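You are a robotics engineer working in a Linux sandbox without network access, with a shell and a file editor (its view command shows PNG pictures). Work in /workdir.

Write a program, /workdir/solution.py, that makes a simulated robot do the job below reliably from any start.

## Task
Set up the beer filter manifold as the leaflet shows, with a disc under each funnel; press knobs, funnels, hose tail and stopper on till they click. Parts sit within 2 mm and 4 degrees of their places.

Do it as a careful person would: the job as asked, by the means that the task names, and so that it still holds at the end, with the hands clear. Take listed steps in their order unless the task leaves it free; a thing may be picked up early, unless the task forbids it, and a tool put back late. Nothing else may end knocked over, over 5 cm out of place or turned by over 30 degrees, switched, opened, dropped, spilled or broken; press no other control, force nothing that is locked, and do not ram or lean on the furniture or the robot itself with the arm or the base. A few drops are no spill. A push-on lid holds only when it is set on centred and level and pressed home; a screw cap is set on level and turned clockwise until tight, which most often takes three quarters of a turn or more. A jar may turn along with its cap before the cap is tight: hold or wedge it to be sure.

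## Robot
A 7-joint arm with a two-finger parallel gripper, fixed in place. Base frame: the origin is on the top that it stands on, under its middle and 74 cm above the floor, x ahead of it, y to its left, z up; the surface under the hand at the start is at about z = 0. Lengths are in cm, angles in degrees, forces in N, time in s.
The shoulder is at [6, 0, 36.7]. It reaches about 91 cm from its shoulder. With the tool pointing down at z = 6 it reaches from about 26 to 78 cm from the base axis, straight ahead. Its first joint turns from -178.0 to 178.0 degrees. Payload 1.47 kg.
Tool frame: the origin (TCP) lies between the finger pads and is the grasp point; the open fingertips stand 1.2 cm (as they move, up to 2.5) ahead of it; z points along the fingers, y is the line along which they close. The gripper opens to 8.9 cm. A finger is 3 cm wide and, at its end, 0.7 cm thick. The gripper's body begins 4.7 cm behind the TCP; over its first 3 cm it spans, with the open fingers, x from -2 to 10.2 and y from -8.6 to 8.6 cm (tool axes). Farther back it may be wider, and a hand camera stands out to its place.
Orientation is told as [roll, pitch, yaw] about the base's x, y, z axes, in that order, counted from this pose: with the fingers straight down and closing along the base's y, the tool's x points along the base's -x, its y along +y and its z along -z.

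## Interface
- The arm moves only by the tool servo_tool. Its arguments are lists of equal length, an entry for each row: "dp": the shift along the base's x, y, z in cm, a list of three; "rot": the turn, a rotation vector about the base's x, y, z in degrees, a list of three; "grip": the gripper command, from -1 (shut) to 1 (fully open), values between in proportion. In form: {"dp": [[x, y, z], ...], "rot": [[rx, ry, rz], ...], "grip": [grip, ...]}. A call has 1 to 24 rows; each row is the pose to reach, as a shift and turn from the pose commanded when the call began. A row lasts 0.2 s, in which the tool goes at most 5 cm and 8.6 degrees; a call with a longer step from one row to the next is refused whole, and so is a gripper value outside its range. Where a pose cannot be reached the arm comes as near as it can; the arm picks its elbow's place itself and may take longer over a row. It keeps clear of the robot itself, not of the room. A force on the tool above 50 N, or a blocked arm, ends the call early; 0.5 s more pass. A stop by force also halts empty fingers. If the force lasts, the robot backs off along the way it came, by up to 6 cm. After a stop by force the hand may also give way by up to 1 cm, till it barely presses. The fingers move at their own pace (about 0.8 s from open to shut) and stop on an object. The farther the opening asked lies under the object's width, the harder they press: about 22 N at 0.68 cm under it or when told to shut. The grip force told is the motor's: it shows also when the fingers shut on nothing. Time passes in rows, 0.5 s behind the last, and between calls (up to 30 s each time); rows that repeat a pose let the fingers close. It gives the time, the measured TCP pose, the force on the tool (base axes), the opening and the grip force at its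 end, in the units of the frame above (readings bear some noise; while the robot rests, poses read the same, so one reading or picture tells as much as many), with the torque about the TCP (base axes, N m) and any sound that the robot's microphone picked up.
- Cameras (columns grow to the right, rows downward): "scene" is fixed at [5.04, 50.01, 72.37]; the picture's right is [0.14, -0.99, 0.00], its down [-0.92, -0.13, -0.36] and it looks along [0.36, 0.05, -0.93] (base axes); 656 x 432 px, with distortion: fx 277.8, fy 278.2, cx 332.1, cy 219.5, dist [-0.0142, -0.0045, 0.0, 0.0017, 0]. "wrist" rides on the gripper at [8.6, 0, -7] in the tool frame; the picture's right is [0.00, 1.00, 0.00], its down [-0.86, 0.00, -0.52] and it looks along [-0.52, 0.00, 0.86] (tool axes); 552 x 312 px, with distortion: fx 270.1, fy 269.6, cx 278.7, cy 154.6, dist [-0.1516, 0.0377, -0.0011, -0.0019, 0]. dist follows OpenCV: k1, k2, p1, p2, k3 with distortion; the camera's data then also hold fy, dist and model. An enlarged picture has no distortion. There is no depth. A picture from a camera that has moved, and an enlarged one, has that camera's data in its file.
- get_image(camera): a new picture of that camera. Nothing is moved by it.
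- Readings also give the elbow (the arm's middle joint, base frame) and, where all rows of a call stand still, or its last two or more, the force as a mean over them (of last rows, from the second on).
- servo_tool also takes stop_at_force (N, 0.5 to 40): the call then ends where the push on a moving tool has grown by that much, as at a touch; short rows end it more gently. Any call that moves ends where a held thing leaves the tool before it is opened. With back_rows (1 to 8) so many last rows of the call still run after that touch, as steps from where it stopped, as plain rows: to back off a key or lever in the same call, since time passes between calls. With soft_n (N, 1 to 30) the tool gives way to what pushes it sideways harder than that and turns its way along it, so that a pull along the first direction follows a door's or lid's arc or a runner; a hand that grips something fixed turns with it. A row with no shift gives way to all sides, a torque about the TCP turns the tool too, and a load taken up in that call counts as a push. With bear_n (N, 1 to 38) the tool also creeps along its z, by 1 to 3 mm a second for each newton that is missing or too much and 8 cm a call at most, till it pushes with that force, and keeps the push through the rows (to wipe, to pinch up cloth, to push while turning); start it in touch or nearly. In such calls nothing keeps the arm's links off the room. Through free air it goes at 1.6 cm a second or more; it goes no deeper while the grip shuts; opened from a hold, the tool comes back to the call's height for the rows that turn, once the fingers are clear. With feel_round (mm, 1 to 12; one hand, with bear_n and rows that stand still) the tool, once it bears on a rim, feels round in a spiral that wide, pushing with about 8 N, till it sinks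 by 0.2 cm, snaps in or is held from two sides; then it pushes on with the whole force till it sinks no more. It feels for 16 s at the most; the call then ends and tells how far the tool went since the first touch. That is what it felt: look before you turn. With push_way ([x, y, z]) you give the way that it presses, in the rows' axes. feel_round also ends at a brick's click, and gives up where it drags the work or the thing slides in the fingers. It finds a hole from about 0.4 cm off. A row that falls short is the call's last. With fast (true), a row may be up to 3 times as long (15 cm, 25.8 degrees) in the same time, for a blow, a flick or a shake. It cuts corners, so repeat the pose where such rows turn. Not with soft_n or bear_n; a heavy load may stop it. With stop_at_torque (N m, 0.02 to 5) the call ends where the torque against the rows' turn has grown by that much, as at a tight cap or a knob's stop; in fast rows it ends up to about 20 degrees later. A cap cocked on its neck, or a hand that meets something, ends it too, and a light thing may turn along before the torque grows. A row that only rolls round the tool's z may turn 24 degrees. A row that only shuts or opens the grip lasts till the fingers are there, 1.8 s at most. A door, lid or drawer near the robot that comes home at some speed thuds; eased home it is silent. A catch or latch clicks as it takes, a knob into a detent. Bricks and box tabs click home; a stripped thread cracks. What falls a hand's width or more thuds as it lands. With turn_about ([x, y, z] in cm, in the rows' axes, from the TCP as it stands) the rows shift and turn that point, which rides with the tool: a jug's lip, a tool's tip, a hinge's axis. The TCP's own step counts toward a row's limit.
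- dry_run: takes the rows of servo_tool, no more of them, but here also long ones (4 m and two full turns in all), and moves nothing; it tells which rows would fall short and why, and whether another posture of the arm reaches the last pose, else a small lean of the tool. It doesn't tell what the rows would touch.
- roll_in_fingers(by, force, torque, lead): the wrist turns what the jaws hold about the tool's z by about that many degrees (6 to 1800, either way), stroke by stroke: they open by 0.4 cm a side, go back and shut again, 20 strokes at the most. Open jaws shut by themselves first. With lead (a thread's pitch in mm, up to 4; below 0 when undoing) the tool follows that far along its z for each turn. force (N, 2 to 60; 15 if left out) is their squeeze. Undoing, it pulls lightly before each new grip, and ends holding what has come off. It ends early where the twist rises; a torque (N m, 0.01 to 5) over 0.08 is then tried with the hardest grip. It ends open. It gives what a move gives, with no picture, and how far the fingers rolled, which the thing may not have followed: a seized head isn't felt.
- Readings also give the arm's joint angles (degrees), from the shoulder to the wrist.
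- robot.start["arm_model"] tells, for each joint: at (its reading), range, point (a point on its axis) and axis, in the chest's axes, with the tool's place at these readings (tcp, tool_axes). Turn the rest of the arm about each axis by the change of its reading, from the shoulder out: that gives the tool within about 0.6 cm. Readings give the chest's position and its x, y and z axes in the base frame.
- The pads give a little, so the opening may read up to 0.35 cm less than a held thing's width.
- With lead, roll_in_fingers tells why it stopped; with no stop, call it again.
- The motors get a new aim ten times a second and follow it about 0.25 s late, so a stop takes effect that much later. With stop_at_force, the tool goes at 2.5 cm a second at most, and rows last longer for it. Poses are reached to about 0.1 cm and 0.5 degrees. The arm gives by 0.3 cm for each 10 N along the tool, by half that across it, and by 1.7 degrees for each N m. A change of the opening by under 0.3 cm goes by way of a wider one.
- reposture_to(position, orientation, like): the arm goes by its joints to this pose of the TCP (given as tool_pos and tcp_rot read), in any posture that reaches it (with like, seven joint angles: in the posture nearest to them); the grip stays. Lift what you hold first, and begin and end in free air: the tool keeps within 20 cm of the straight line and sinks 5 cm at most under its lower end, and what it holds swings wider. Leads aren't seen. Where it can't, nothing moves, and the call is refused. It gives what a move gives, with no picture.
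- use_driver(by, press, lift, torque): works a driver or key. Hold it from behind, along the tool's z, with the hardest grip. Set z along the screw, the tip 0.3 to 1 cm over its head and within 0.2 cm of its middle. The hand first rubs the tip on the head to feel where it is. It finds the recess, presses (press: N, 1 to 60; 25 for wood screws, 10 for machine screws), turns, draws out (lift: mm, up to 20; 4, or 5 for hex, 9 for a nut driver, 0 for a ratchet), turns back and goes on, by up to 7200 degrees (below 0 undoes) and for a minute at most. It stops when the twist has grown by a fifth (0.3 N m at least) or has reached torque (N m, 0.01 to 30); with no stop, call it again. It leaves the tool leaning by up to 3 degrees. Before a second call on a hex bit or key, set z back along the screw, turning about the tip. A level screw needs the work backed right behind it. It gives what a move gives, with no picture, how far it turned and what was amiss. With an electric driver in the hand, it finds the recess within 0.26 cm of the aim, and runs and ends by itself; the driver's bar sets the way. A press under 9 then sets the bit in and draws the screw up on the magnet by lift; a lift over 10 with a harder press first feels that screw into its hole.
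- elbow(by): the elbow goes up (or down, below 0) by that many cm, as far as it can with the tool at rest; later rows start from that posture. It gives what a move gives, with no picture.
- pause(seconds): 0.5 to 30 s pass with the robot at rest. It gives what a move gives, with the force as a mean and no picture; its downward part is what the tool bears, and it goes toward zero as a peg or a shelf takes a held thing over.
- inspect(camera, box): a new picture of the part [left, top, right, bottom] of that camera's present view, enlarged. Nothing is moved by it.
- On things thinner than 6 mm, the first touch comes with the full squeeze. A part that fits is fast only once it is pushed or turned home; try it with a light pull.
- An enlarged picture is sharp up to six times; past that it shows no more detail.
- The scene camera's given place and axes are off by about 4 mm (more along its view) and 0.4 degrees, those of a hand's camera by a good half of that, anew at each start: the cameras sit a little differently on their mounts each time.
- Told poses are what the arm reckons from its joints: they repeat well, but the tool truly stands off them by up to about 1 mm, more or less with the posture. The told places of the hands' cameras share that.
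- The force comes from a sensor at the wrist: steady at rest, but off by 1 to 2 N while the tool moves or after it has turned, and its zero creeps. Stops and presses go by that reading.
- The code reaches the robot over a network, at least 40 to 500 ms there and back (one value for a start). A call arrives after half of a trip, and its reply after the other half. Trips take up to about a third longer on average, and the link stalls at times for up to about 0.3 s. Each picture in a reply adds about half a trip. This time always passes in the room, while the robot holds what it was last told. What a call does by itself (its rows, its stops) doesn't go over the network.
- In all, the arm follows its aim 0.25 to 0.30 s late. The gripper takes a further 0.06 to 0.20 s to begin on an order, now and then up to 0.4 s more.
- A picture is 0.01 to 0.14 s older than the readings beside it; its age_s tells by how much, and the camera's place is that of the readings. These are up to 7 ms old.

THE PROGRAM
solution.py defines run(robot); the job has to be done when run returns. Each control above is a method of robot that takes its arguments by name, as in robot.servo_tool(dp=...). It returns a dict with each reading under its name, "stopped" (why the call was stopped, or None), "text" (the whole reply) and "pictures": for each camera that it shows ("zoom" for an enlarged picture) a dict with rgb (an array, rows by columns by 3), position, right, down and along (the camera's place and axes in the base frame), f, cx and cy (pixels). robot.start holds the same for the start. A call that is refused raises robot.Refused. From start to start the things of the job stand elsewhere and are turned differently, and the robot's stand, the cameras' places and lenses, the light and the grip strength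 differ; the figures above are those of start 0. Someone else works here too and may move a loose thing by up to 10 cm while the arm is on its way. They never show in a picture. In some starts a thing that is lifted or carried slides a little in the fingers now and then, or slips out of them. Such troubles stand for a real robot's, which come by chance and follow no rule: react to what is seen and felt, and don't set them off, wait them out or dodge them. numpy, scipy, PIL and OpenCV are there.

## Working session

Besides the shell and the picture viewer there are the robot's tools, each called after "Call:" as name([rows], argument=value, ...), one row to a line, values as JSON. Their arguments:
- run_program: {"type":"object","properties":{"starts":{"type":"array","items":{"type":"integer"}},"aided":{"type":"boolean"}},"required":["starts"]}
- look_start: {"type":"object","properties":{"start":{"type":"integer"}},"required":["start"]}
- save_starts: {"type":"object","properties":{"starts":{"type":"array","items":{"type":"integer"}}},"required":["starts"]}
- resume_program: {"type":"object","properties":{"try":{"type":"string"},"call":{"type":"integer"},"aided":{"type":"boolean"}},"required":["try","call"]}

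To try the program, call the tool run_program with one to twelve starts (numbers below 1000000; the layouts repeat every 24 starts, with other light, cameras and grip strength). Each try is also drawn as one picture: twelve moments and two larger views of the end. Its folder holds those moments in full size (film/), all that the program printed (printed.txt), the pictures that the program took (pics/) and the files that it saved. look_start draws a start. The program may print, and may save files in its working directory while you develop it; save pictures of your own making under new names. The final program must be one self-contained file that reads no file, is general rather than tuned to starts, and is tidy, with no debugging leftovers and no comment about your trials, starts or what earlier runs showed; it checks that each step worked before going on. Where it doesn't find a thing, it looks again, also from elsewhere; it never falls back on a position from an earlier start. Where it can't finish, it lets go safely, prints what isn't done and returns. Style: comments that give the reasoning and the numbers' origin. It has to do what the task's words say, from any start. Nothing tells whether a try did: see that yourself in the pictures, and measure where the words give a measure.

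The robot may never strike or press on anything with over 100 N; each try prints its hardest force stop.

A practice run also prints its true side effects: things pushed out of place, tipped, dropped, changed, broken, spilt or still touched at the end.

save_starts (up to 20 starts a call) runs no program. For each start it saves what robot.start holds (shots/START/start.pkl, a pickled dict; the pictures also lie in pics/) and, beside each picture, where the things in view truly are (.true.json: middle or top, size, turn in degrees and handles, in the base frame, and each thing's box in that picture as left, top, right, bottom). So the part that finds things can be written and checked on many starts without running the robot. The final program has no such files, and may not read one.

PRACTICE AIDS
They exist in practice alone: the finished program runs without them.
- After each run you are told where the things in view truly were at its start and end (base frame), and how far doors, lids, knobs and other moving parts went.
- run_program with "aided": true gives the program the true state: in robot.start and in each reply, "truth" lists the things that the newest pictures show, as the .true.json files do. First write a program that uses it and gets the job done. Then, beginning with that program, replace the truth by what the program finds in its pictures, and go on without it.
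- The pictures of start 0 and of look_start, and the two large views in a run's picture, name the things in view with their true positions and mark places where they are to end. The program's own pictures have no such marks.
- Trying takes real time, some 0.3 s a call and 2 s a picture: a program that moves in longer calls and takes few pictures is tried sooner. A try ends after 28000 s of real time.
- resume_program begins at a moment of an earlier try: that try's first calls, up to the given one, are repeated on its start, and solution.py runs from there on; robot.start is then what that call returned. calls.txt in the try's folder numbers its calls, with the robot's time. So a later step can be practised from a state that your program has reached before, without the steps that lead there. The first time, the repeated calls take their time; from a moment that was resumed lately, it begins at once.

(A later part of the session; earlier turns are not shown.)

View /tmp/a.png

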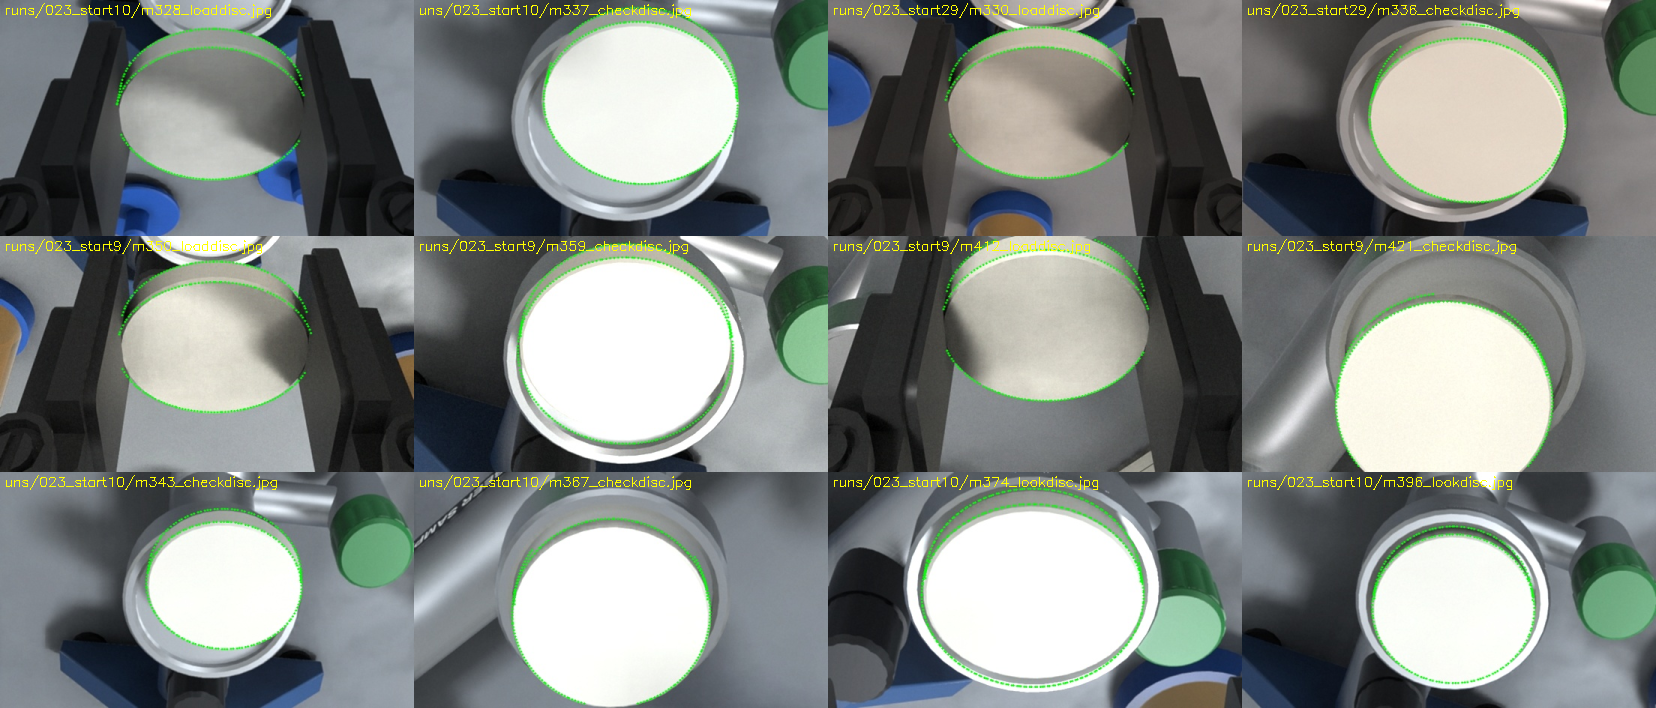

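```bash
cd /workdir && wc -l src/*.py dev/hooks.py && cat dev/build.sh && cat src/h_job.py
```

```text
   178 src/a_geom.py
   167 src/b_view.py
   173 src/c_parts.py
   281 src/d_see.py
   231 src/e_arm.py
   201 src/f_plan.py
   145 src/g_bench.py
   332 src/h_job.py
   110 dev/hooks.py
  1818 total
#!/bin/bash
# usage: build.sh [final]
cd /workdir; python - "$@" <<'PY'
import glob,sys
parts=[open(f).read().strip('\n') for f in sorted(glob.glob('src/*.py'))]
s='\n\n\n'.join(parts)+'\n'
if 'final' not in sys.argv: s+=open('dev/hooks.py').read()
for extra in sys.argv[1:]:
    if extra.endswith('.py'): s+=open(extra).read()
open('solution.py','w').write(s); compile(s,'solution.py','exec'); print(len(s.splitlines()),'lines')
PY
TOUCH = 4.0  # N: the force reading is off by up to 2 while the tool moves
PUSH = 9.0  # N: most clicks take less, and the pads begin to slip at 13
PRESS = 15.0  # N: for a stiff click, once the part is in its seat
STIFFNESS = 22.0  # N for each cm that the tool is sent on after it has touched
PATIENCE = 16  # steps in a row that may bring no part onto the manifold


class Job:
    """Takes the parts to the manifold one by one, in the leaflet's order, and checks each."""

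    def __init__(self, robot):
        self.arm = Arm(robot)
        self.planner = Planner(self.arm)
        self.bench = Bench(self.arm, self.planner)
        # What needs a fresh look after a setback: spots on the table, stations, or everything.
        self.stale, self.unsure, self.lost = [], [], True

    def next_kind(self):
        return next((kind for kind in KINDS if any(station.wants() is kind for station in self.bench.stations)), None)

    def work(self):
        self.arm.line(Pose([*self.arm.tool.place[:2], 42], self.arm.tool.axes), 4)
        most, idle = 0, 0
        while self.next_kind():
            if idle == PATIENCE:
                raise Setback(f"a {self.next_kind().name} could not be put on")
            try:
                self.step(self.next_kind())
            except Setback as setback:
                print(f"Looking again, as {setback}.")
                if isinstance(setback, Dropped):
                    self.stale.append(self.arm.tool.place)
                    self.arm.shift(5 * UP, 1.0)
            done = sum(station.filled for station in self.bench.stations)
            most, idle = (done, 0) if done > most else (most, idle + 1)

    def step(self, kind):
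        """Clear up what the last step left in doubt, or else move the next part."""
        if self.arm.load:
            self.set_down(self.arm.load.kind.resting(self.bench.clear_ground(self.arm.tool.place), 0))
        elif self.lost:
            self.bench.survey()
            self.stale, self.lost = [], False
        elif self.unsure:
            self.examine(self.unsure.pop())
        else:
            self.move(self.find(kind))
        if self.next_kind() is None:
            self.review()

    def move(self, thing):
        trip = self.approach(thing)
        self.take(trip)
        if trip.station:
            self.put_on(trip)
        else:
            self.set_down(trip.goal)

    def find(self, kind):
        """The next part of the kind. Toppled ones go first, as they need most room on the manifold."""
        bench = self.bench
        while self.stale:
            bench.look_round(self.stale.pop())
        if not any(thing.kind is kind for thing in bench.loose):
            bench.survey()
        things = [thing for thing in bench.loose if thing.kind is kind]
        if not things:
            self.unsure = [station for station in bench.stations if station.wants() is kind]
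            raise Setback(f"no {kind.name} showed")
        return max(things, key=lambda thing: (thing.score > SURE, thing.tilt > 4, -apart(thing.middle, bench.manifold.place)))

    def plan(self, thing):
        """A trip to a seat or else, if the part is hemmed in or the wrong way up, to clear ground."""
        bench, kind = self.bench, thing.kind
        stations = sorted((station for station in bench.stations if station.wants() is kind),
                          key=lambda station: apart(station.seat(bench.manifold).place, thing.middle) > 3)
        # The fingertips that hold a disc land on the head's rim, and it sinks the rest of the way between them.
        for short, station in itertools.product([1.7] if kind is DISC else [0, kind.entry / 2], stations):
            goal = station.seat(bench.manifold).shifted(short * UP)
            trip = self.planner.trip(thing, goal, station.blocks(bench.manifold), bench.blocks(thing, station))
            if trip:
                trip.station = station
                return trip
        spot = bench.clear_ground(thing.middle, thing)
        for tilt, swerve in itertools.product([tilt for tilt in kind.tilts if tilt < thing.tilt + 15], (0, 70, -70)):
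            trip = self.planner.trip(thing, kind.resting(spot, tilt, bearing(SHOULDER - spot) + swerve), [], bench.blocks(thing))
            if trip:
                return trip
        bench.loose.remove(thing)
        bench.doubted.append(thing)
        self.stale.append(thing.middle)
        raise Setback(f"there is no way to grasp the {kind.name}")

    def approach(self, thing):
        """Bring the open fingers round the part, looking at it twice on the way. Returns its trip."""
        trip = self.plan(thing)
        self.arm.open_to(trip.grasp.width + ROOM)
        self.bench.go(trip.pick.arrival, trip.pick.joints)
        try:
            for distance in (4.0, 0.0):
                self.close_in(trip, distance)
        except Setback:
            self.arm.line(trip.pick.arrival, 1.0)
            raise
        self.arm.trim(trip.pick.tool)
        return trip

    def close_in(self, trip, distance):
        """Correct the trip by a close look, and go on till the hand is that far from the grasp."""
        arm, bench, thing = self.arm, self.bench, trip.thing
        seen = bench.close_look(thing)
        bench.loose.remove(thing)
        if seen is None:
            bench.doubted.append(thing)
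            self.stale.append(thing.middle)
            raise Setback(f"the {thing.kind.name} is not where it was")
        bench.loose.append(seen)
        if not seen.is_like(thing, 0.8):
            raise Setback(f"the {thing.kind.name} lies otherwise than it seemed")
        tool = trip.pick.tool.turned(swing(thing.pose.axis, seen.pose.axis), thing.middle).shifted(seen.middle - thing.middle)
        trip.thing, trip.pick.tool = seen, tool
        if not arm.can_reach(tool) or not arm.line(backed(tool, distance), 0.4, stop_at_force=TOUCH):
            self.planner.failed.append(tool)
            self.stale.append(thing.middle)
            raise Setback(f"the hand did not get to the {thing.kind.name}")

    def take(self, trip):
        self.arm.open_to(0)
        if abs(self.arm.gap - trip.grasp.width) > 0.4:
            self.planner.failed.append(trip.pick.tool)
            self.stale.append(trip.thing.middle)
            self.let_go(trip.grasp.width + 1)
            raise Setback(f"the fingers did not close on the {trip.thing.kind.name}")
        self.bench.loose.remove(trip.thing)
        self.arm.load = trip.grasp
        # Straight up, as it may stand in a rack.
        self.arm.shift(6 * UP, 0.5)

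    def let_go(self, width):
        self.arm.load = None
        self.arm.open_to(width + ROOM)
        self.arm.line(backed(self.arm.aim, 7), 1.0)

    def measure_load(self):
        """Learn from a picture how the part sits in the fingers."""
        arm, kind, pose = self.arm, self.arm.load.kind, self.arm.held()
        view = arm.close_view(kind.middle(pose), kind.shape.bound + 0.8).reduced(pose.place, 40)
        axes, sight = arm.tool.axes, view.camera.axes
        # Between flat pads it can only slide along them and turn about the line on which they close.
        # The pads hide how wide a disc is, and so how far off; it is taken to slide along the fingers.
        spreads, plane, depths = ((FIXED, 0.1, 0.5), axes.T[1:], [0]) if kind is DISC else ((0.5, 0.1, 0.5), sight.T[:2], [0, 0.7])

        def fitted(guess):
            return fit([view], [(kind.shape, Pose())], guess, spreads, (1, 10, 1), 0.3, kind.shape.middle, axes=axes)

        fits = [fitted(pose)]
        if fits[0][1] < SURE + 0.15:
            coarse = view.reduced(pose.place, 14)
            guesses = [scan(coarse, kind, pose.turned(tilt * axes[:, 1], kind.middle(pose)).shifted(far * sight[:, 2]), 1.5, plane=plane)
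                       for tilt in range(-24, 25, 8) for far in depths]
            fits += [fitted(guess.pose) for guess in sorted(guesses, key=lambda guess: -guess.score)[:4]]
        best, score = max(fits, key=lambda pair: pair[1])
        if score > LIKELY:
            arm.load.tool = best.inverse() @ arm.tool

    def tool_for(self, goal):
        """The tool's pose, turned as little as may be, that puts the held part at the goal."""
        part = self.arm.held()
        return self.arm.tool.turned(swing(part.axis, goal.axis), part.place).shifted(goal.place - part.place)

    def set_down(self, goal):
        """Lower the held part onto the table till it touches."""
        arm, bench, grasp = self.arm, self.bench, self.arm.load
        self.measure_load()
        stances = (self.planner.stance(goal.shifted(up * UP), grasp, bench.blocks(), False) for up in (0, 0.5, 1.5))
        stance = next(filter(None, stances), None)
        if stance is None:
            raise Setback(f"there is no way to set the {grasp.kind.name} down")
        bench.go(stance.arrival, stance.joints)
        if arm.line(stance.tool.shifted(1.5 * UP), 0.4, stop_at_force=TOUCH):
            arm.shift(-3.5 * UP, 0.15, stop_at_force=TOUCH)
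        bench.loose.append(Thing(grasp.kind, arm.held().shifted(-UP * grasp.kind.lowest(arm.held())), 1.0))
        self.let_go(grasp.width)

    def put_on(self, trip):
        arm, bench, station, kind = self.arm, self.bench, trip.station, trip.thing.kind
        self.unsure.append(station)
        for _ in range(3):
            self.sight(trip)
            seat = station.seat(bench.manifold)
            bench.go(trip.place.arrival.shifted((seat.place - trip.goal.place) * [1, 1, 0]), trip.place.joints)
            self.measure_load()
            if self.insert(seat):
                self.let_go(trip.grasp.width)
                view = arm.close_view(kind.middle(seat), kind.shape.bound + 0.8)
                if not self.accept(station, bench.on_station(station, station.filled, [view])[1]):
                    raise Setback(f"the {kind.name} is not home")
                return
            arm.shift(UP * (seat.place[2] + kind.entry + HOVER - arm.held().place[2]), 0.5)
        self.planner.failed.append(trip.place.tool)
        raise Setback(f"the {kind.name} did not go into its seat")

    def sight(self, trip):
        """Measure where the seat is, with the hand turned as it will be there, so that the arm's errors cancel."""
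        bench, tool = self.bench, trip.place.tool
        heading = bearing(tool.axes[:, 1]) + 90
        lean = max(np.degrees(np.arctan2(tool.axis @ level(heading), -tool.axis[2])), -15)
        rim = trip.station.seat(bench.manifold).place + trip.thing.kind.entry * UP
        distance = np.linalg.norm(self.arm.camera(tool).place - trip.goal.place) + HOVER
        views = (bench.views_of(rim, 3.2, distance, [heading + swerve], lean)[0] for swerve in (0, 90))
        if not any(bench.locate(trip.station, view) and bench.is_ready(trip.station, view) for view in views):
            self.lost = True
            raise Setback(f"the {trip.station.name} is not as it was left")

    def insert(self, seat):
        """Lower the held part into its seat and push it home. False if it stays on the rim."""
        arm, kind = self.arm, self.arm.load.kind
        # What meets the seat first is the part's foot or, round a disc, the fingertips.
        lead = max(arm.held().place[2] - arm.lowest(), 0) if kind is DISC else 0
        gate = self.tool_for(seat.shifted(UP * (kind.entry + lead + 0.35)))
        if not arm.can_reach(self.tool_for(seat)) or not arm.line(gate, 0.4, stop_at_force=TOUCH):
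            return False
        arm.trim(gate)
        arm.sounds.clear()

        def push(force):
            arm.shift(UP * (seat.place[2] - force / STIFFNESS - 0.15 - arm.held().place[2]), 0.15, stop_at_force=force)
            if kind is DISC:
                return arm.held().place[2] < seat.place[2] + 0.22 or arm.lowest() < seat.place[2] + kind.entry + 0.15
            return arm.has_clicked() or arm.held().place[2] < seat.place[2] + max(kind.entry - 0.45, 0.25)

        force = TOUCH if kind is DISC else PUSH
        if not push(force):
            # The chamfers catch only about 0.12 cm, which is no more than the arm's own error at times.
            arm.feel_round(min(force, 7.0))
            if not push(force):
                return False
        if kind.clicks and not arm.has_clicked():
            push(PRESS)
        return True

    def accept(self, station, is_seated):
        """Count the station's next part as on if it is seated and, where it must, has clicked."""
        is_home = is_seated and (self.arm.has_clicked() or not station.wants().clicks)
        if is_home:
            station.filled += 1
            self.unsure = [other for other in self.unsure if other is not station]
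            self.arm.sounds.clear()
        return is_home

    def examine(self, station):
        """Find out what a setback has left on the station, and put it right."""
        bench, kind, layer = self.bench, station.wants(), station.filled
        seat, (seen, is_seated) = station.seat(bench.manifold), bench.inspect(station, layer)
        bench.loose = [thing for thing in bench.loose if not thing.is_like(seen, 1.5)]
        if seen.score < LIKELY:
            self.stale.append(seat.place)
            if layer and not bench.inspect(station, layer - 1)[1]:
                station.filled -= 1
                self.unsure.append(station)
            return
        if self.accept(station, is_seated):
            return
        if kind is DISC or apart(seen.pose.place, seat.place) < 0.4:
            self.unsure.append(station)
            self.square_up(station) if kind is DISC else self.press(station)
            seen, is_seated = bench.inspect(self.unsure.pop(), layer)
        if not self.accept(station, is_seated):
            bench.loose.append(seen)
            self.move(seen)

    def square_up(self, station):
        """Centre a disc that lies on the head's rim, by closing the fingers round it from two sides in turn."""
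        arm, seat = self.arm, station.seat(self.bench.manifold).place
        wide, snug = 7.5, 2 * DISC.shape.radius + 0.08
        tools = [touching(seat + UP * (DISC.entry + 0.2), 0, snug).turned(UP * a, seat) for a in range(0, 360, 10)]
        for _ in range(2):
            stance = self.planner.best([[tool, tool.shifted(3 * UP)] for tool in tools], np.vstack([hand_balls(wide), hand_balls(snug)]),
                                       self.bench.blocks(station), 0.0)
            if stance is None:
                return
            arm.open_to(wide)
            self.bench.go(stance.arrival, stance.joints)
            if arm.line(stance.tool, 0.4, stop_at_force=TOUCH):
                arm.trim(stance.tool)
                for gap in (5.5, snug, wide):
                    arm.open_to(gap)
            arm.line(stance.arrival, 1.0)
            tools = [tool for tool in tools if abs(tool.axes[:, 1] @ stance.tool.axes[:, 1]) < 0.4]

    def press(self, station):
        """Press on the part's top with the fingertips; on a funnel, with one on either side of its rim."""
        arm, kind = self.arm, station.wants()
        gap, force = 4.6 if kind is FUNNEL else 0.4, PRESS if kind.clicks else TOUCH
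        stances = (self.planner.stance(station.seat(self.bench.manifold), Grasp(kind, touching(UP * kind.shape.height, lean, gap), gap),
                                       self.bench.blocks(station), False) for lean in LEANS[:7])
        stance = next(filter(None, stances), None)
        if stance:
            arm.open_to(gap)
            self.bench.go(stance.arrival, stance.joints)
            arm.line(stance.tool.shifted(-0.3 * UP), 0.3, stop_at_force=TOUCH)
            arm.shift(-UP * (force / STIFFNESS + 0.4), 0.06, stop_at_force=force)
            arm.shift(5 * UP, 1.0)

    def review(self):
        """Look once more at the lids, the only parts that are still loose."""
        for station in [station for station in self.bench.stations if station.takes[-1][0] is LID]:
            if not self.bench.inspect(station, station.filled - 1)[1]:
                station.filled -= 1
                self.unsure.append(station)

    def finish(self):
        """Put down whatever is held, and leave the hand open and well above the work."""
        with contextlib.suppress(Setback):
            if self.arm.load:
                self.step(self.arm.load.kind)
        with contextlib.suppress(Setback):
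            self.arm.shift(8 * UP, 1.0, stop_at_force=TOUCH)
            if not self.arm.load:
                self.arm.open_to(WIDEST)


def run(robot):
    job = Job(robot)
    try:
        job.work()
    except Setback as setback:
        print(f"Stopped, as {setback}.")
    job.finish()
    for station in job.bench.stations:
        for kind, _ in station.takes[station.filled:]:
            print(f"Not done: the {kind.name} on the {station.name}.")
```

```bash
cd /workdir && cat src/e_arm.py src/f_plan.py
```

```text
class Setback(Exception):
    """A step did not work; the job may go on from a fresh look."""


class Refusal(Setback):
    """The robot would not make a move."""


class Dropped(Setback):
    """The held part has left the fingers."""


DOWN = np.diag([-1.0, 1.0, -1.0])  # the tool's axes at roll, pitch and yaw 0
WIDEST = 8.88


def hand(place, heading, lean=0.0):
    """A tool pose with the camera toward the heading and the fingers leaning that way from straight down."""
    return Pose(place, turn([0, 0, heading - 180]) @ DOWN @ turn([0, lean, 0]))


def fingertip(gap):
    """How far the fingertips stand ahead of the TCP: they swing on links 5.5 cm long."""
    return np.sqrt(5.5 ** 2 - (gap / 2 - 0.85) ** 2) - 3.0


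def touching(point, lean, gap):
    """A tool pose with the fingertips on the point: flat, or with their lower corner if they lean."""
    axes = hand(point, 0, lean).axes
    return Pose(point - axes @ [-1.4 * np.sign(lean), 0, fingertip(gap)], axes)


def hand_balls(gap):
    """Balls (x, y, z, radius) in the tool frame that enclose the hand at this opening."""
    tip, y = fingertip(gap), gap / 2
    finger = ([(x, y + 0.35, tip - 0.33, 0.35) for x in (-1.3, -0.65, 0, 0.65, 1.3)]
              + [(x, y + 0.7, tip - back, 0.7) for x in (-1, 0, 1) for back in (1.35, 2.4, 3.5)]
              + [(0, y + out, tip - back, 1.6) for out, back in ((1.5, 4.9), (2.6, 6.0), (3.7, 7.2), (3.2, 8.6))])
    half = finger + [(0, 1, -6.9, 2.3), (0, 3.2, -7, 2.4), (0, 2.5, -10, 3.5), (0, 2, -14, 4.1)]
    middle = ([(9.3, 0, -8.2, 2.6), (6, 0, -11, 1.6), (-4, 0, -9.2, 2.4), (-4, 0, -11.5, 2.4)]  # the camera, and the box on the back
              + [(0, 0, z, 5.2) for z in (-18, -22, -26)])
    return np.array(half + [(x, -side, z, r) for x, side, z, r in half] + middle)


def finger_screens(tool, gap):
    """The fingers as things that hide parts of a picture."""
    tip = fingertip(gap)
    fingers = [box(tool, (-1.7, low, tip - 7), (1.7, low + 1.8, tip + 0.1), 0) for low in (gap / 2 - 0.05, -gap / 2 - 1.75)]
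    links = [box(tool, (-1.7, low, tip - 9), (1.7, low + 5, tip - 3.9), 0) for low in (gap / 2, -gap / 2 - 5)]
    return [(block, block.pose) for block in fingers + links]


class Kinematics:
    """The arm's joints as robot.start tells them."""

    def __init__(self, start):
        model, chest = start["arm_model"], np.array(start["chest position"])
        self.at, self.axes, self.points = np.array(model["at"]), unit(model["axis"]), np.array(model["point"]) + chest
        self.tool = Pose(np.array(model["tcp"]) + chest, Rotation.from_matrix(np.array(model["tool_axes"]).T).as_matrix())
        # A few degrees are kept from each stop; below 30 the elbow is all but straight.
        self.limits = np.array(model["range"]) + [5.0, -5.0]
        self.limits[3] = 30, self.limits[3, 1] + 2

    def forward(self, joints):
        """For rows of joint angles: the tool's places and axes, and the joints' points and axes."""
        axes, shift, points, ways = np.tile(np.eye(3), (len(joints), 1, 1)), np.zeros((len(joints), 3)), [], []
        for j, (way, point) in enumerate(zip(self.axes, self.points)):
            points.append(axes @ point + shift)
            ways.append(axes @ way)
            axes = axes @ turn(np.outer(joints[:, j] - self.at[j], way))
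            shift = points[-1] - axes @ point
        return axes @ self.tool.place + shift, axes @ self.tool.axes, np.stack(points, 1), np.stack(ways, 1)

    def poses(self, joints):
        return [Pose(*both) for both in zip(*self.forward(joints)[:2])]

    def solve(self, poses, seeds=None):
        """Joint angles for each pose, with the elbow up or else near the seeds, and whether they reach it."""
        places, axes = np.array([p.place for p in poses]), np.array([p.axes for p in poses])
        if seeds is None:
            wrists = places - 24 * axes[:, :, 2] - SHOULDER
            base = bearing(wrists.T)
            heading = np.array([bearing(turn(swing(a[:, 2], -UP)) @ a[:, 0]) for a in axes])
            seeds = np.outer(np.ones(len(poses)), [0, 10, 0, 120, 0, 50, 0])
            seeds[:, 0], seeds[:, 6] = base, wrap(base - heading)
        joints = np.array(np.broadcast_to(seeds, (len(poses), 7)), float)
        rest = joints.copy()
        for step in range(45):
            now, now_axes, points, ways = self.forward(joints)
            # A radian of turn counts like 20 cm, about the hand's length.
            error = np.c_[places - now, 20 * np.radians(turn_vector(axes @ now_axes.transpose(0, 2, 1)))]
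            rates = np.concatenate([np.cross(ways, now[:, None] - points), 20 * ways], 2)
            inverse = rates @ np.linalg.inv(rates.transpose(0, 2, 1) @ rates + (9 if step < 15 else 0.5) * np.eye(6))
            wish = np.clip(joints, *(self.limits + [6, -6]).T) - joints
            wish[:, 2] += 0.5 * (rest - joints)[:, 2]
            wish = np.radians(wish) * (step < 35)
            change = wish + np.einsum("nji,ni->nj", inverse, error - np.einsum("nji,nj->ni", rates, wish))
            change = np.degrees(change) / np.maximum(np.abs(change).max(1, keepdims=True) / 0.3, 1)
            joints = np.clip(joints + change, *self.limits.T)
        return joints, np.linalg.norm(error, axis=1) < 0.1

    def link_balls(self, joints):
        """Balls along the forearm, from the elbow to the wrist."""
        points = self.forward(joints)[2]
        centres = np.stack([points[:, 3] + (points[:, 5] - points[:, 3]) * t for t in np.linspace(0, 1, 6)], 1)
        return np.concatenate([centres, np.full(centres.shape[:2] + (1,), 7.5)], 2)


def between(a, b, step):
    """Poses from a to b, both included, at most that many cm and 6 degrees apart."""
    shift, spin = b.place - a.place, turn_vector(b.axes @ a.axes.T)
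    count = int(max(np.linalg.norm(shift) / step, np.linalg.norm(spin) / 6)) + 1
    return [Pose(a.place + shift * t, turn(spin * t) @ a.axes) for t in np.linspace(0, 1, count + 1)]


class Arm:
    """The robot's controls, with the pose last commanded, the latest readings and the sounds heard."""

    def __init__(self, robot):
        self.robot, self.kinematics, self.rig, self.sounds = robot, Kinematics(robot.start), Rig(), []
        self.grip, self.load, self.is_still = 1.0, None, True
        self.note(robot.start)
        self.aim, self.lens = self.tool, robot.start["pictures"]["wrist"]
        self.mount = self.tool.inverse() @ Pose(self.lens["position"], np.array([self.lens[k] for k in ("right", "down", "along")]).T)

    def note(self, reading):
        if "tool_pos" in reading:
            self.tool = Pose(reading["tool_pos"], Rotation.from_euler("xyz", reading["tcp_rot"], degrees=True).as_matrix() @ DOWN)
            self.joints, self.force = np.array(reading["joint angles"]), np.array(reading["contact_force"])
            self.gap = reading["finger_gap"]
        self.sounds += re.findall(r"snap|pop", " ".join(re.findall(r"heard:.*", reading["text"])))
        return reading

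    def run(self, control, aim, **arguments):
        """Make a call that should end with the tool commanded to the aim; True if it ran to its end."""
        try:
            stopped = self.note(getattr(self.robot, control)(**arguments))["stopped"]
        except self.robot.Refused as refusal:
            raise Refusal(f"a move was refused: {refusal}") from refusal
        self.is_still = control != "reposture_to"  # the arm is still settling when that call returns
        if stopped and "on the row's line" in stopped:
            way = aim.place - self.aim.place
            share = np.clip((self.tool.place - self.aim.place) @ way / max(way @ way, 1e-9), 0, 1)
            self.aim = self.aim.turned(share * turn_vector(aim.axes @ self.aim.axes.T), self.aim.place).shifted(share * way)
        else:
            self.aim = self.tool if stopped or "bear_n" in arguments else aim
        if self.load and self.gap < 0.7:  # no part is that thin
            self.load = None
            raise Dropped("it slipped out of the fingers")
        return not stopped

    def rows(self, poses, **options):
        for first in range(0, len(poses), 24):
            batch = poses[first:first + 24]
            if not self.run("servo_tool", batch[-1], **self.offsets(batch), **options):
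                return False
        return True

    def offsets(self, poses):
        return dict(dp=[(p.place - self.aim.place).tolist() for p in poses], grip=[self.grip] * len(poses),
                    rot=[turn_vector(p.axes @ self.aim.axes.T).tolist() for p in poses])

    def line(self, goal, step=2.0, **options):
        """Go straight to the goal, by that many cm a row; True if nothing stopped the tool."""
        return self.rows(between(self.aim, goal, step)[1:], **options)

    def shift(self, by, step=2.0, **options):
        return self.line(self.aim.shifted(by), step, **options)

    def trim(self, goal, within=0.04):
        """Work off what the motors leave between the told pose and a goal close by."""
        for _ in range(3):
            miss, twist = goal.place - self.tool.place, turn_vector(goal.axes @ self.tool.axes.T)
            if np.linalg.norm(miss) < within and np.linalg.norm(twist) < 0.5:
                break
            self.line(self.aim.turned(twist, self.aim.place).shifted(miss), 0.5)

    def can_reach(self, goal):
        poses = between(self.aim, goal, 4)[1:]
        return "fall short" not in self.note(self.robot.dry_run(**self.offsets(poses)))["text"]

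    def feel_round(self, force):
        """Bear down with that force and feel, in a spiral 4 mm wide, for the way in."""
        self.rows([self.aim] * 3, bear_n=force, feel_round=4, push_way=[0, 0, -1])

    def lowest(self):
        """The height of the hand's lowest point."""
        balls = placed(hand_balls(self.gap), [self.tool])[0]
        return (balls[:, 2] - balls[:, 3]).min()

    def has_clicked(self):
        """Was the last sound that of a part going home, and not that of one coming off?"""
        return self.sounds[-1:] == ["snap"]

    def open_to(self, gap):
        self.grip = float(np.clip(2 * gap / WIDEST - 1, -1, 1))
        self.rows([self.aim])

    def by_joints(self, joints, pose):
        turned = Rotation.from_matrix(pose.axes @ DOWN).as_euler("xyz", degrees=True)
        return self.run("reposture_to", pose, position=pose.place.tolist(), orientation=turned.tolist(), like=joints.tolist())

    def held(self):
        """The pose of the part in the fingers."""
        return self.tool @ self.load.tool.inverse()

    def load_pieces(self):
        return [(self.load.kind.shape, self.held())] if self.load else []

    def camera(self, tool=None):
        return (tool or self.tool) @ self.mount @ self.rig.error

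    def enlarged(self, corners):
        if not self.is_still:
            self.run("pause", self.aim, seconds=0.5)
        picture = self.note(self.robot.inspect(camera="wrist", box=[int(c) for c in corners]))["pictures"]["zoom"]
        # Taking the camera's pose from the tool's keeps pictures and moves in one frame.
        return View(picture, self.tool @ self.mount, self.rig, finger_screens(self.tool, self.gap))

    def close_view(self, points, room):
        """An enlarged picture of the points, with that much room (cm) round each."""
        lens, size = self.lens, np.array(self.lens["rgb"].shape[1::-1])
        around = (np.reshape(points, (-1, 1, 3)) + room * np.vstack([np.eye(3), -np.eye(3)])).reshape(-1, 3)
        seen = self.camera().local(around)
        seen = np.c_[np.clip(seen[:, :2] / np.maximum(seen[:, 2:], 1), -1.3, 1.3), np.ones(len(seen))]
        matrix = np.array([[lens["f"], 0, lens["cx"]], [0, lens["fy"], lens["cy"]], [0, 0, 1]])
        pixels = cv2.projectPoints(seen, np.zeros(3), np.zeros(3), matrix, np.array(lens["dist"], float))[0][:, 0]
        # The picture keeps the camera's proportions, and is sharp up to six times.
        half = size / 2 * np.clip((np.ptp(pixels, axis=0) / size).max(), 1 / 5, 1)
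        middle = np.clip((pixels.min(0) + pixels.max(0)) / 2, half, size - half)
        return self.enlarged([*(middle - half), *(middle + half)])
TABLE = box(Pose(), (-200, -200, -10), (200, 200, 0), 0)
CLUTTER = box(Pose(), (-200, -200, -10), (200, 200, 5), 0)  # ways keep above this, in case a part has been moved
ROOM = 1.3  # how much wider than a part the fingers open for it
LEANS = [0] + [sign * lean for lean in (6, 13, 25, 40, 55, 70, 90, 115, 135) for sign in (1, -1)]
JOINT_STEPS = np.array([2, 2, 2, 2, 4, 4, 6.0])  # degrees by which each joint moves the hand some 2 cm
LOOK_BACK = 10.0  # from this far behind a grasp, the part shows in the middle of the picture
HOVER = 3.0  # a carried part arrives this high over its seat's rim, as it may have slid down in the fingers


class Grasp:
    """A way to hold a part: the tool's pose in the part's frame, the width between the pads, and its worth."""

    def __init__(self, kind, tool, width, worth=0.0):
        self.kind, self.tool, self.width, self.worth = kind, tool, width, worth

    def balls(self):
        """The held part, in the tool's frame."""
        return placed(self.kind.balls(), [self.tool.inverse()])[0]


def working_hand(width):
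    """The hand both shut on that width and opened for it."""
    return np.vstack([hand_balls(width), hand_balls(width + ROOM)])


def spun(pose, degrees):
    """The same place and axis, turned about that axis by so much from where its y is level."""
    return Pose(pose.place, turn(UP * bearing(pose.axis)) @ turn([0, angle(pose.axis, UP), 0]) @ turn(UP * degrees))


def room(tools, balls, blocks):
    """The least gap that the balls keep from the blocks, at each of the tool's poses."""
    return clearances(placed(balls, tools), blocks).min(1)


def grasps(kind, lean, ends):
    """The grasps with the fingers at this lean to the part's axis that fit at both ends of a trip.

    An end is the part's pose there, the blocks that are there whichever way the hand is turned, and the gap to keep.
    """
    axes, depths = hand((0, 0, 0), 0, lean).axes, np.arange(-0.5, 1.6, 0.05)
    for (rank, (width, low, high)), x in itertools.product(enumerate(kind.grips), (0, -0.6, 0.6, -1.1, 1.1, -1.3, 1.3) if lean else [0]):
        # The middle of the gripped stretch comes at x on the pad (3 cm wide), and at some depth from the tip.
        along = np.linspace(low - high, high - low, 21) / 2
        cover = np.minimum(1.5 - np.abs(x + along * axes[2, 0]), depths[:, None] - along * axes[2, 2])
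        firmness = np.clip(cover / 0.5, 0, 1).mean(1) * (high - low)
        tools = [Pose(UP * (low + high) / 2 - axes @ [x, 0, fingertip(width) - depth], axes) for depth in depths]
        spare = room(tools, hand_balls(width + 0.8), drums(Pose(), kind.bulk, 0.1))
        for pose, blocks, gap in ends:
            sides = [room([frame @ tool for tool in tools], working_hand(width), blocks) for frame in (spun(pose, 0), spun(pose, 180))]
            spare = np.minimum(spare, np.maximum(*sides) - gap)
        # Pad that is left beyond the stretch keeps hold of a part that slides.
        reserve = depths + (high - low) / 2 * abs(axes[2, 2])
        worth = np.sqrt(firmness) + 0.3 * np.minimum(spare, 0.3) + 0.2 * np.minimum(reserve, 1.6)
        worth[(spare < 0) | (firmness < min(0.25, (high - low) ** 2 / 6))] = -np.inf
        # A part that is held askew or at the pad's edge turns more easily when it is pressed.
        doubt = 1.2 * rank + 0.2 * abs(x) + (0.25 + 0.007 * abs(lean) if lean else 0)
        if np.isfinite(worth.max()):
            yield Grasp(kind, tools[worth.argmax()], width, worth.max() - doubt)


def backed(tool, distance):
    """The tool drawn back from a grasp, between its own way and straight up, with the part between the fingers' planes."""
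    return tool.shifted(distance * unit(UP - tool.axes[:, 1] * tool.axes[2, 1] - tool.axis))


def is_near(a, b):
    return np.linalg.norm(a.place - b.place) < 2 and np.trace(a.axes.T @ b.axes) > 2.8  # turned by under 26 degrees


class Stance:
    """A pose to work at, the pose and joints with which the arm arrives for it, the room round the hand, and its worth."""

    def __init__(self, tool, arrival, joints, gap, worth):
        self.tool, self.arrival, self.joints, self.gap, self.worth = tool, arrival, joints, gap, worth


class Trip:
    """How a part gets to a goal: the grasp, and the stances in which it is taken and left."""

    def __init__(self, thing, goal, grasp, pick, place):
        self.thing, self.goal, self.grasp, self.pick, self.place = thing, goal, grasp, pick, place
        self.worth, self.station = grasp.worth + pick.worth + place.worth, None


class Planner:
    """Chooses poses and ways that the arm reaches and that keep clear of the blocks."""

    def __init__(self, arm):
        self.arm, self.kinematics, self.failed = arm, arm.kinematics, []

    def forearm_room(self, joints, blocks):
        return clearances(self.kinematics.link_balls(joints), [block for block in blocks if block not in ROBOT_STAND] + [TABLE]).min(1)

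    def best(self, ways, balls, blocks, least, merits=0.0):
        """Of the ways (each a list of tool poses, from the work to where the arm arrives), the best stance, if any."""
        if not ways:
            return None
        gaps = room([pose for way in ways for pose in way], balls, blocks).reshape(len(ways), -1).min(1)
        worth = 0.5 * np.minimum(gaps, 1) + 0.08 * np.minimum(gaps, 4) + merits
        worth -= [sum(is_near(way[0], tool) or is_near(way[-1], tool) for tool in self.failed) for way in ways]
        chosen = np.flatnonzero(gaps > least)
        if not len(chosen):
            return None
        joints, reached = self.kinematics.solve([ways[i][-1] for i in chosen])
        deepest, also = self.kinematics.solve([ways[i][0] for i in chosen], joints)
        low, high = self.kinematics.limits.T
        play = np.minimum(np.minimum(joints, deepest) - low, high - np.maximum(joints, deepest)).min(1)
        worth = worth[chosen] + 0.02 * np.minimum(play, 15) - np.abs(joints - self.arm.joints).sum(1) / 2500 - np.abs(joints[:, 2]) / 300
        worth[~reached | ~also | (self.forearm_room(deepest, blocks) < 0.5) | (np.abs(deepest - joints).max(1) > 40)] = -np.inf
        i = worth.argmax()
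        way = ways[chosen[i]]
        return Stance(way[0], way[-1], joints[i], gaps[chosen[i]], worth[i]) if np.isfinite(worth[i]) else None

    def stance(self, pose, grasp, blocks, taking):
        """The best turn of the hand round the part's axis, to take the part from that pose or to bring it there."""
        tools, balls = [spun(pose, a) @ grasp.tool for a in range(0, 360, 10)], working_hand(grasp.width)
        tools = [tool for tool, gap in zip(tools, room(tools, balls, [TABLE]))
                 if gap > 0.1 and tool.axis[2] < 0.05 and abs(tool.axes[2, 1]) < 0.36]
        ways = [[tool.shifted(UP * up) for up in (0, 1.5, 3.5, 6)] + [backed(tool, far) for far in (2, 4.5, 7)]
                + [backed(tool, LOOK_BACK) if taking else tool.shifted(UP * (grasp.kind.entry + HOVER))] for tool in tools]
        merits = np.array([-0.5 * (angle(tool.axis, -UP) / 60) ** 1.5 - 1.5 * abs(tool.axes[2, 1]) for tool in tools])
        return self.best(ways, balls, blocks, 0.0, merits)

    def trip(self, thing, goal, seat_blocks, blocks):
        """The best trip that brings the part to the goal, or None."""
        # A disc on the table is so thin that the fingertips have to come closer to it.
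        ends, best = [(thing.pose, [TABLE], 0.12 if thing.kind is DISC else 0.2), (goal, seat_blocks + [TABLE], 0.1)], None
        if apart(thing.middle, goal.place) < 3:
            ends.append((thing.pose, seat_blocks + [TABLE], 0.02))
        for lean in LEANS:
            for grasp in grasps(thing.kind, lean, ends):
                # No two stances are worth more than 2 together.
                pick = (best is None or grasp.worth + 2 > best.worth) and self.stance(thing.pose, grasp, blocks + seat_blocks, True)
                place = pick and self.stance(goal, grasp, blocks, False)
                if place and (best is None or grasp.worth + pick.worth + place.worth > best.worth):
                    best = Trip(thing, goal, grasp, pick, place)
            if best and lean <= 0 and angle(thing.pose.axis, goal.axis) < 5 and min(best.pick.gap, best.place.gap) > 0.3:
                break
        return best

    def viewpoint(self, point, distance, heading, blocks, lean=15):
        """A stance from which the point shows above the fingers, as near that heading and lean as may be."""
        ways, merits, lines = [], [], []
        for swerve, slant, far in itertools.product(range(-180, 180, 20), {lean, 5, 30}, (distance, distance + 8)):
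            tool = hand((0, 0, 0), heading + swerve, slant)
            camera = self.arm.camera(tool)
            sight = far * camera.axes @ unit([0, -0.2, 1])
            ways.append([tool.shifted(point - sight - camera.place)])
            merits.append(-abs(swerve) / 100 - abs(slant - lean) / 50 - (far - distance) / 20)
            lines.append(np.c_[point - np.outer(np.linspace(0.3, 1, 15), sight), np.ones(15)])
        hidden = clearances(np.array(lines), blocks).min(1) < 0
        return self.best(ways, self.swept(), blocks + [TABLE], 2.0, np.array(merits) - 3 * hidden)

    def swept(self):
        balls = hand_balls(max(self.arm.gap, 0))
        return np.vstack([balls, self.arm.load.balls()]) if self.arm.load else balls

    def room_along(self, corners, blocks):
        """The room to spare on a way that runs straight, in joint angles, from corner to corner."""
        joints = np.vstack([np.linspace(a, b, int((np.abs(b - a) / JOINT_STEPS).max()) + 2) for a, b in zip(corners, corners[1:])])
        poses = self.kinematics.poses(joints)
        gaps, forearm = room(poses, self.swept(), blocks + [CLUTTER]), self.forearm_room(joints, blocks)
        places = np.array([pose.place for pose in poses])
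        # Close to either end there is only as much room as the end itself has.
        wanted = np.min([np.full(len(gaps), 3.0)] + [
            gaps[end] - 0.3 + 0.25 * np.linalg.norm(places - places[end], axis=1) for end in (0, -1)], axis=0)
        return min((gaps - wanted).min(), (forearm - min(1, forearm[0], forearm[-1]) + 0.3).min())

    def way(self, goal, joints, blocks):
        """Joint angles of the corners of the lowest clear way from here to the goal."""
        start, best = self.arm.joints, (-np.inf, None)
        for height in (0, 13, 18, 24, 31, 38, 45):
            for inward in (False, True):
                ends = [Pose([*end.place[:2], max(end.place[2], height)], end.axes) for end in (self.arm.tool, goal)]
                if inward:
                    radii = [apart(end.place, SHOULDER) for end in ends]
                    ends = [end.shifted(level(bearing(end.place - SHOULDER)) * (np.clip(r, 36, 46) - r)) for end, r in zip(ends, radii)]
                tops, reached = self.kinematics.solve(ends, np.array([start, joints]))
                corners = [start, *[top for top, end in zip(tops, (start, joints)) if np.abs(top - end).max() > 2], joints]
                spare = self.room_along(corners, blocks) if reached.all() else -np.inf
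                if spare >= 0:
                    return corners
                best = max(best, (spare, corners), key=lambda pair: pair[0])
        if best[0] < -1.5:
            raise Setback("there is no clear way")
        return best[1]

    def travel(self, goal, joints, blocks):
        corners = self.way(goal, joints, blocks)
        # In short pieces, so that the arm's own way between them keeps to the one that was checked.
        steps = np.vstack([np.linspace(a, b, int((np.abs(b - a) / JOINT_STEPS).max() / 22) + 2)[1:] for a, b in zip(corners, corners[1:])])
        for step, pose in zip(steps, self.kinematics.poses(steps)[:-1] + [goal]):
            try:
                arrived = self.arm.by_joints(step, pose)
            except Refusal:
                # It found no way past itself. On the same way in rows, it picks its elbow's place anew.
                arrived = self.arm.rows(self.kinematics.poses(np.linspace(self.arm.joints, step, 72))[1:-1] + [pose])
            if not arrived:
                self.failed.append(goal)
                raise Setback("the arm was stopped on its way")
```

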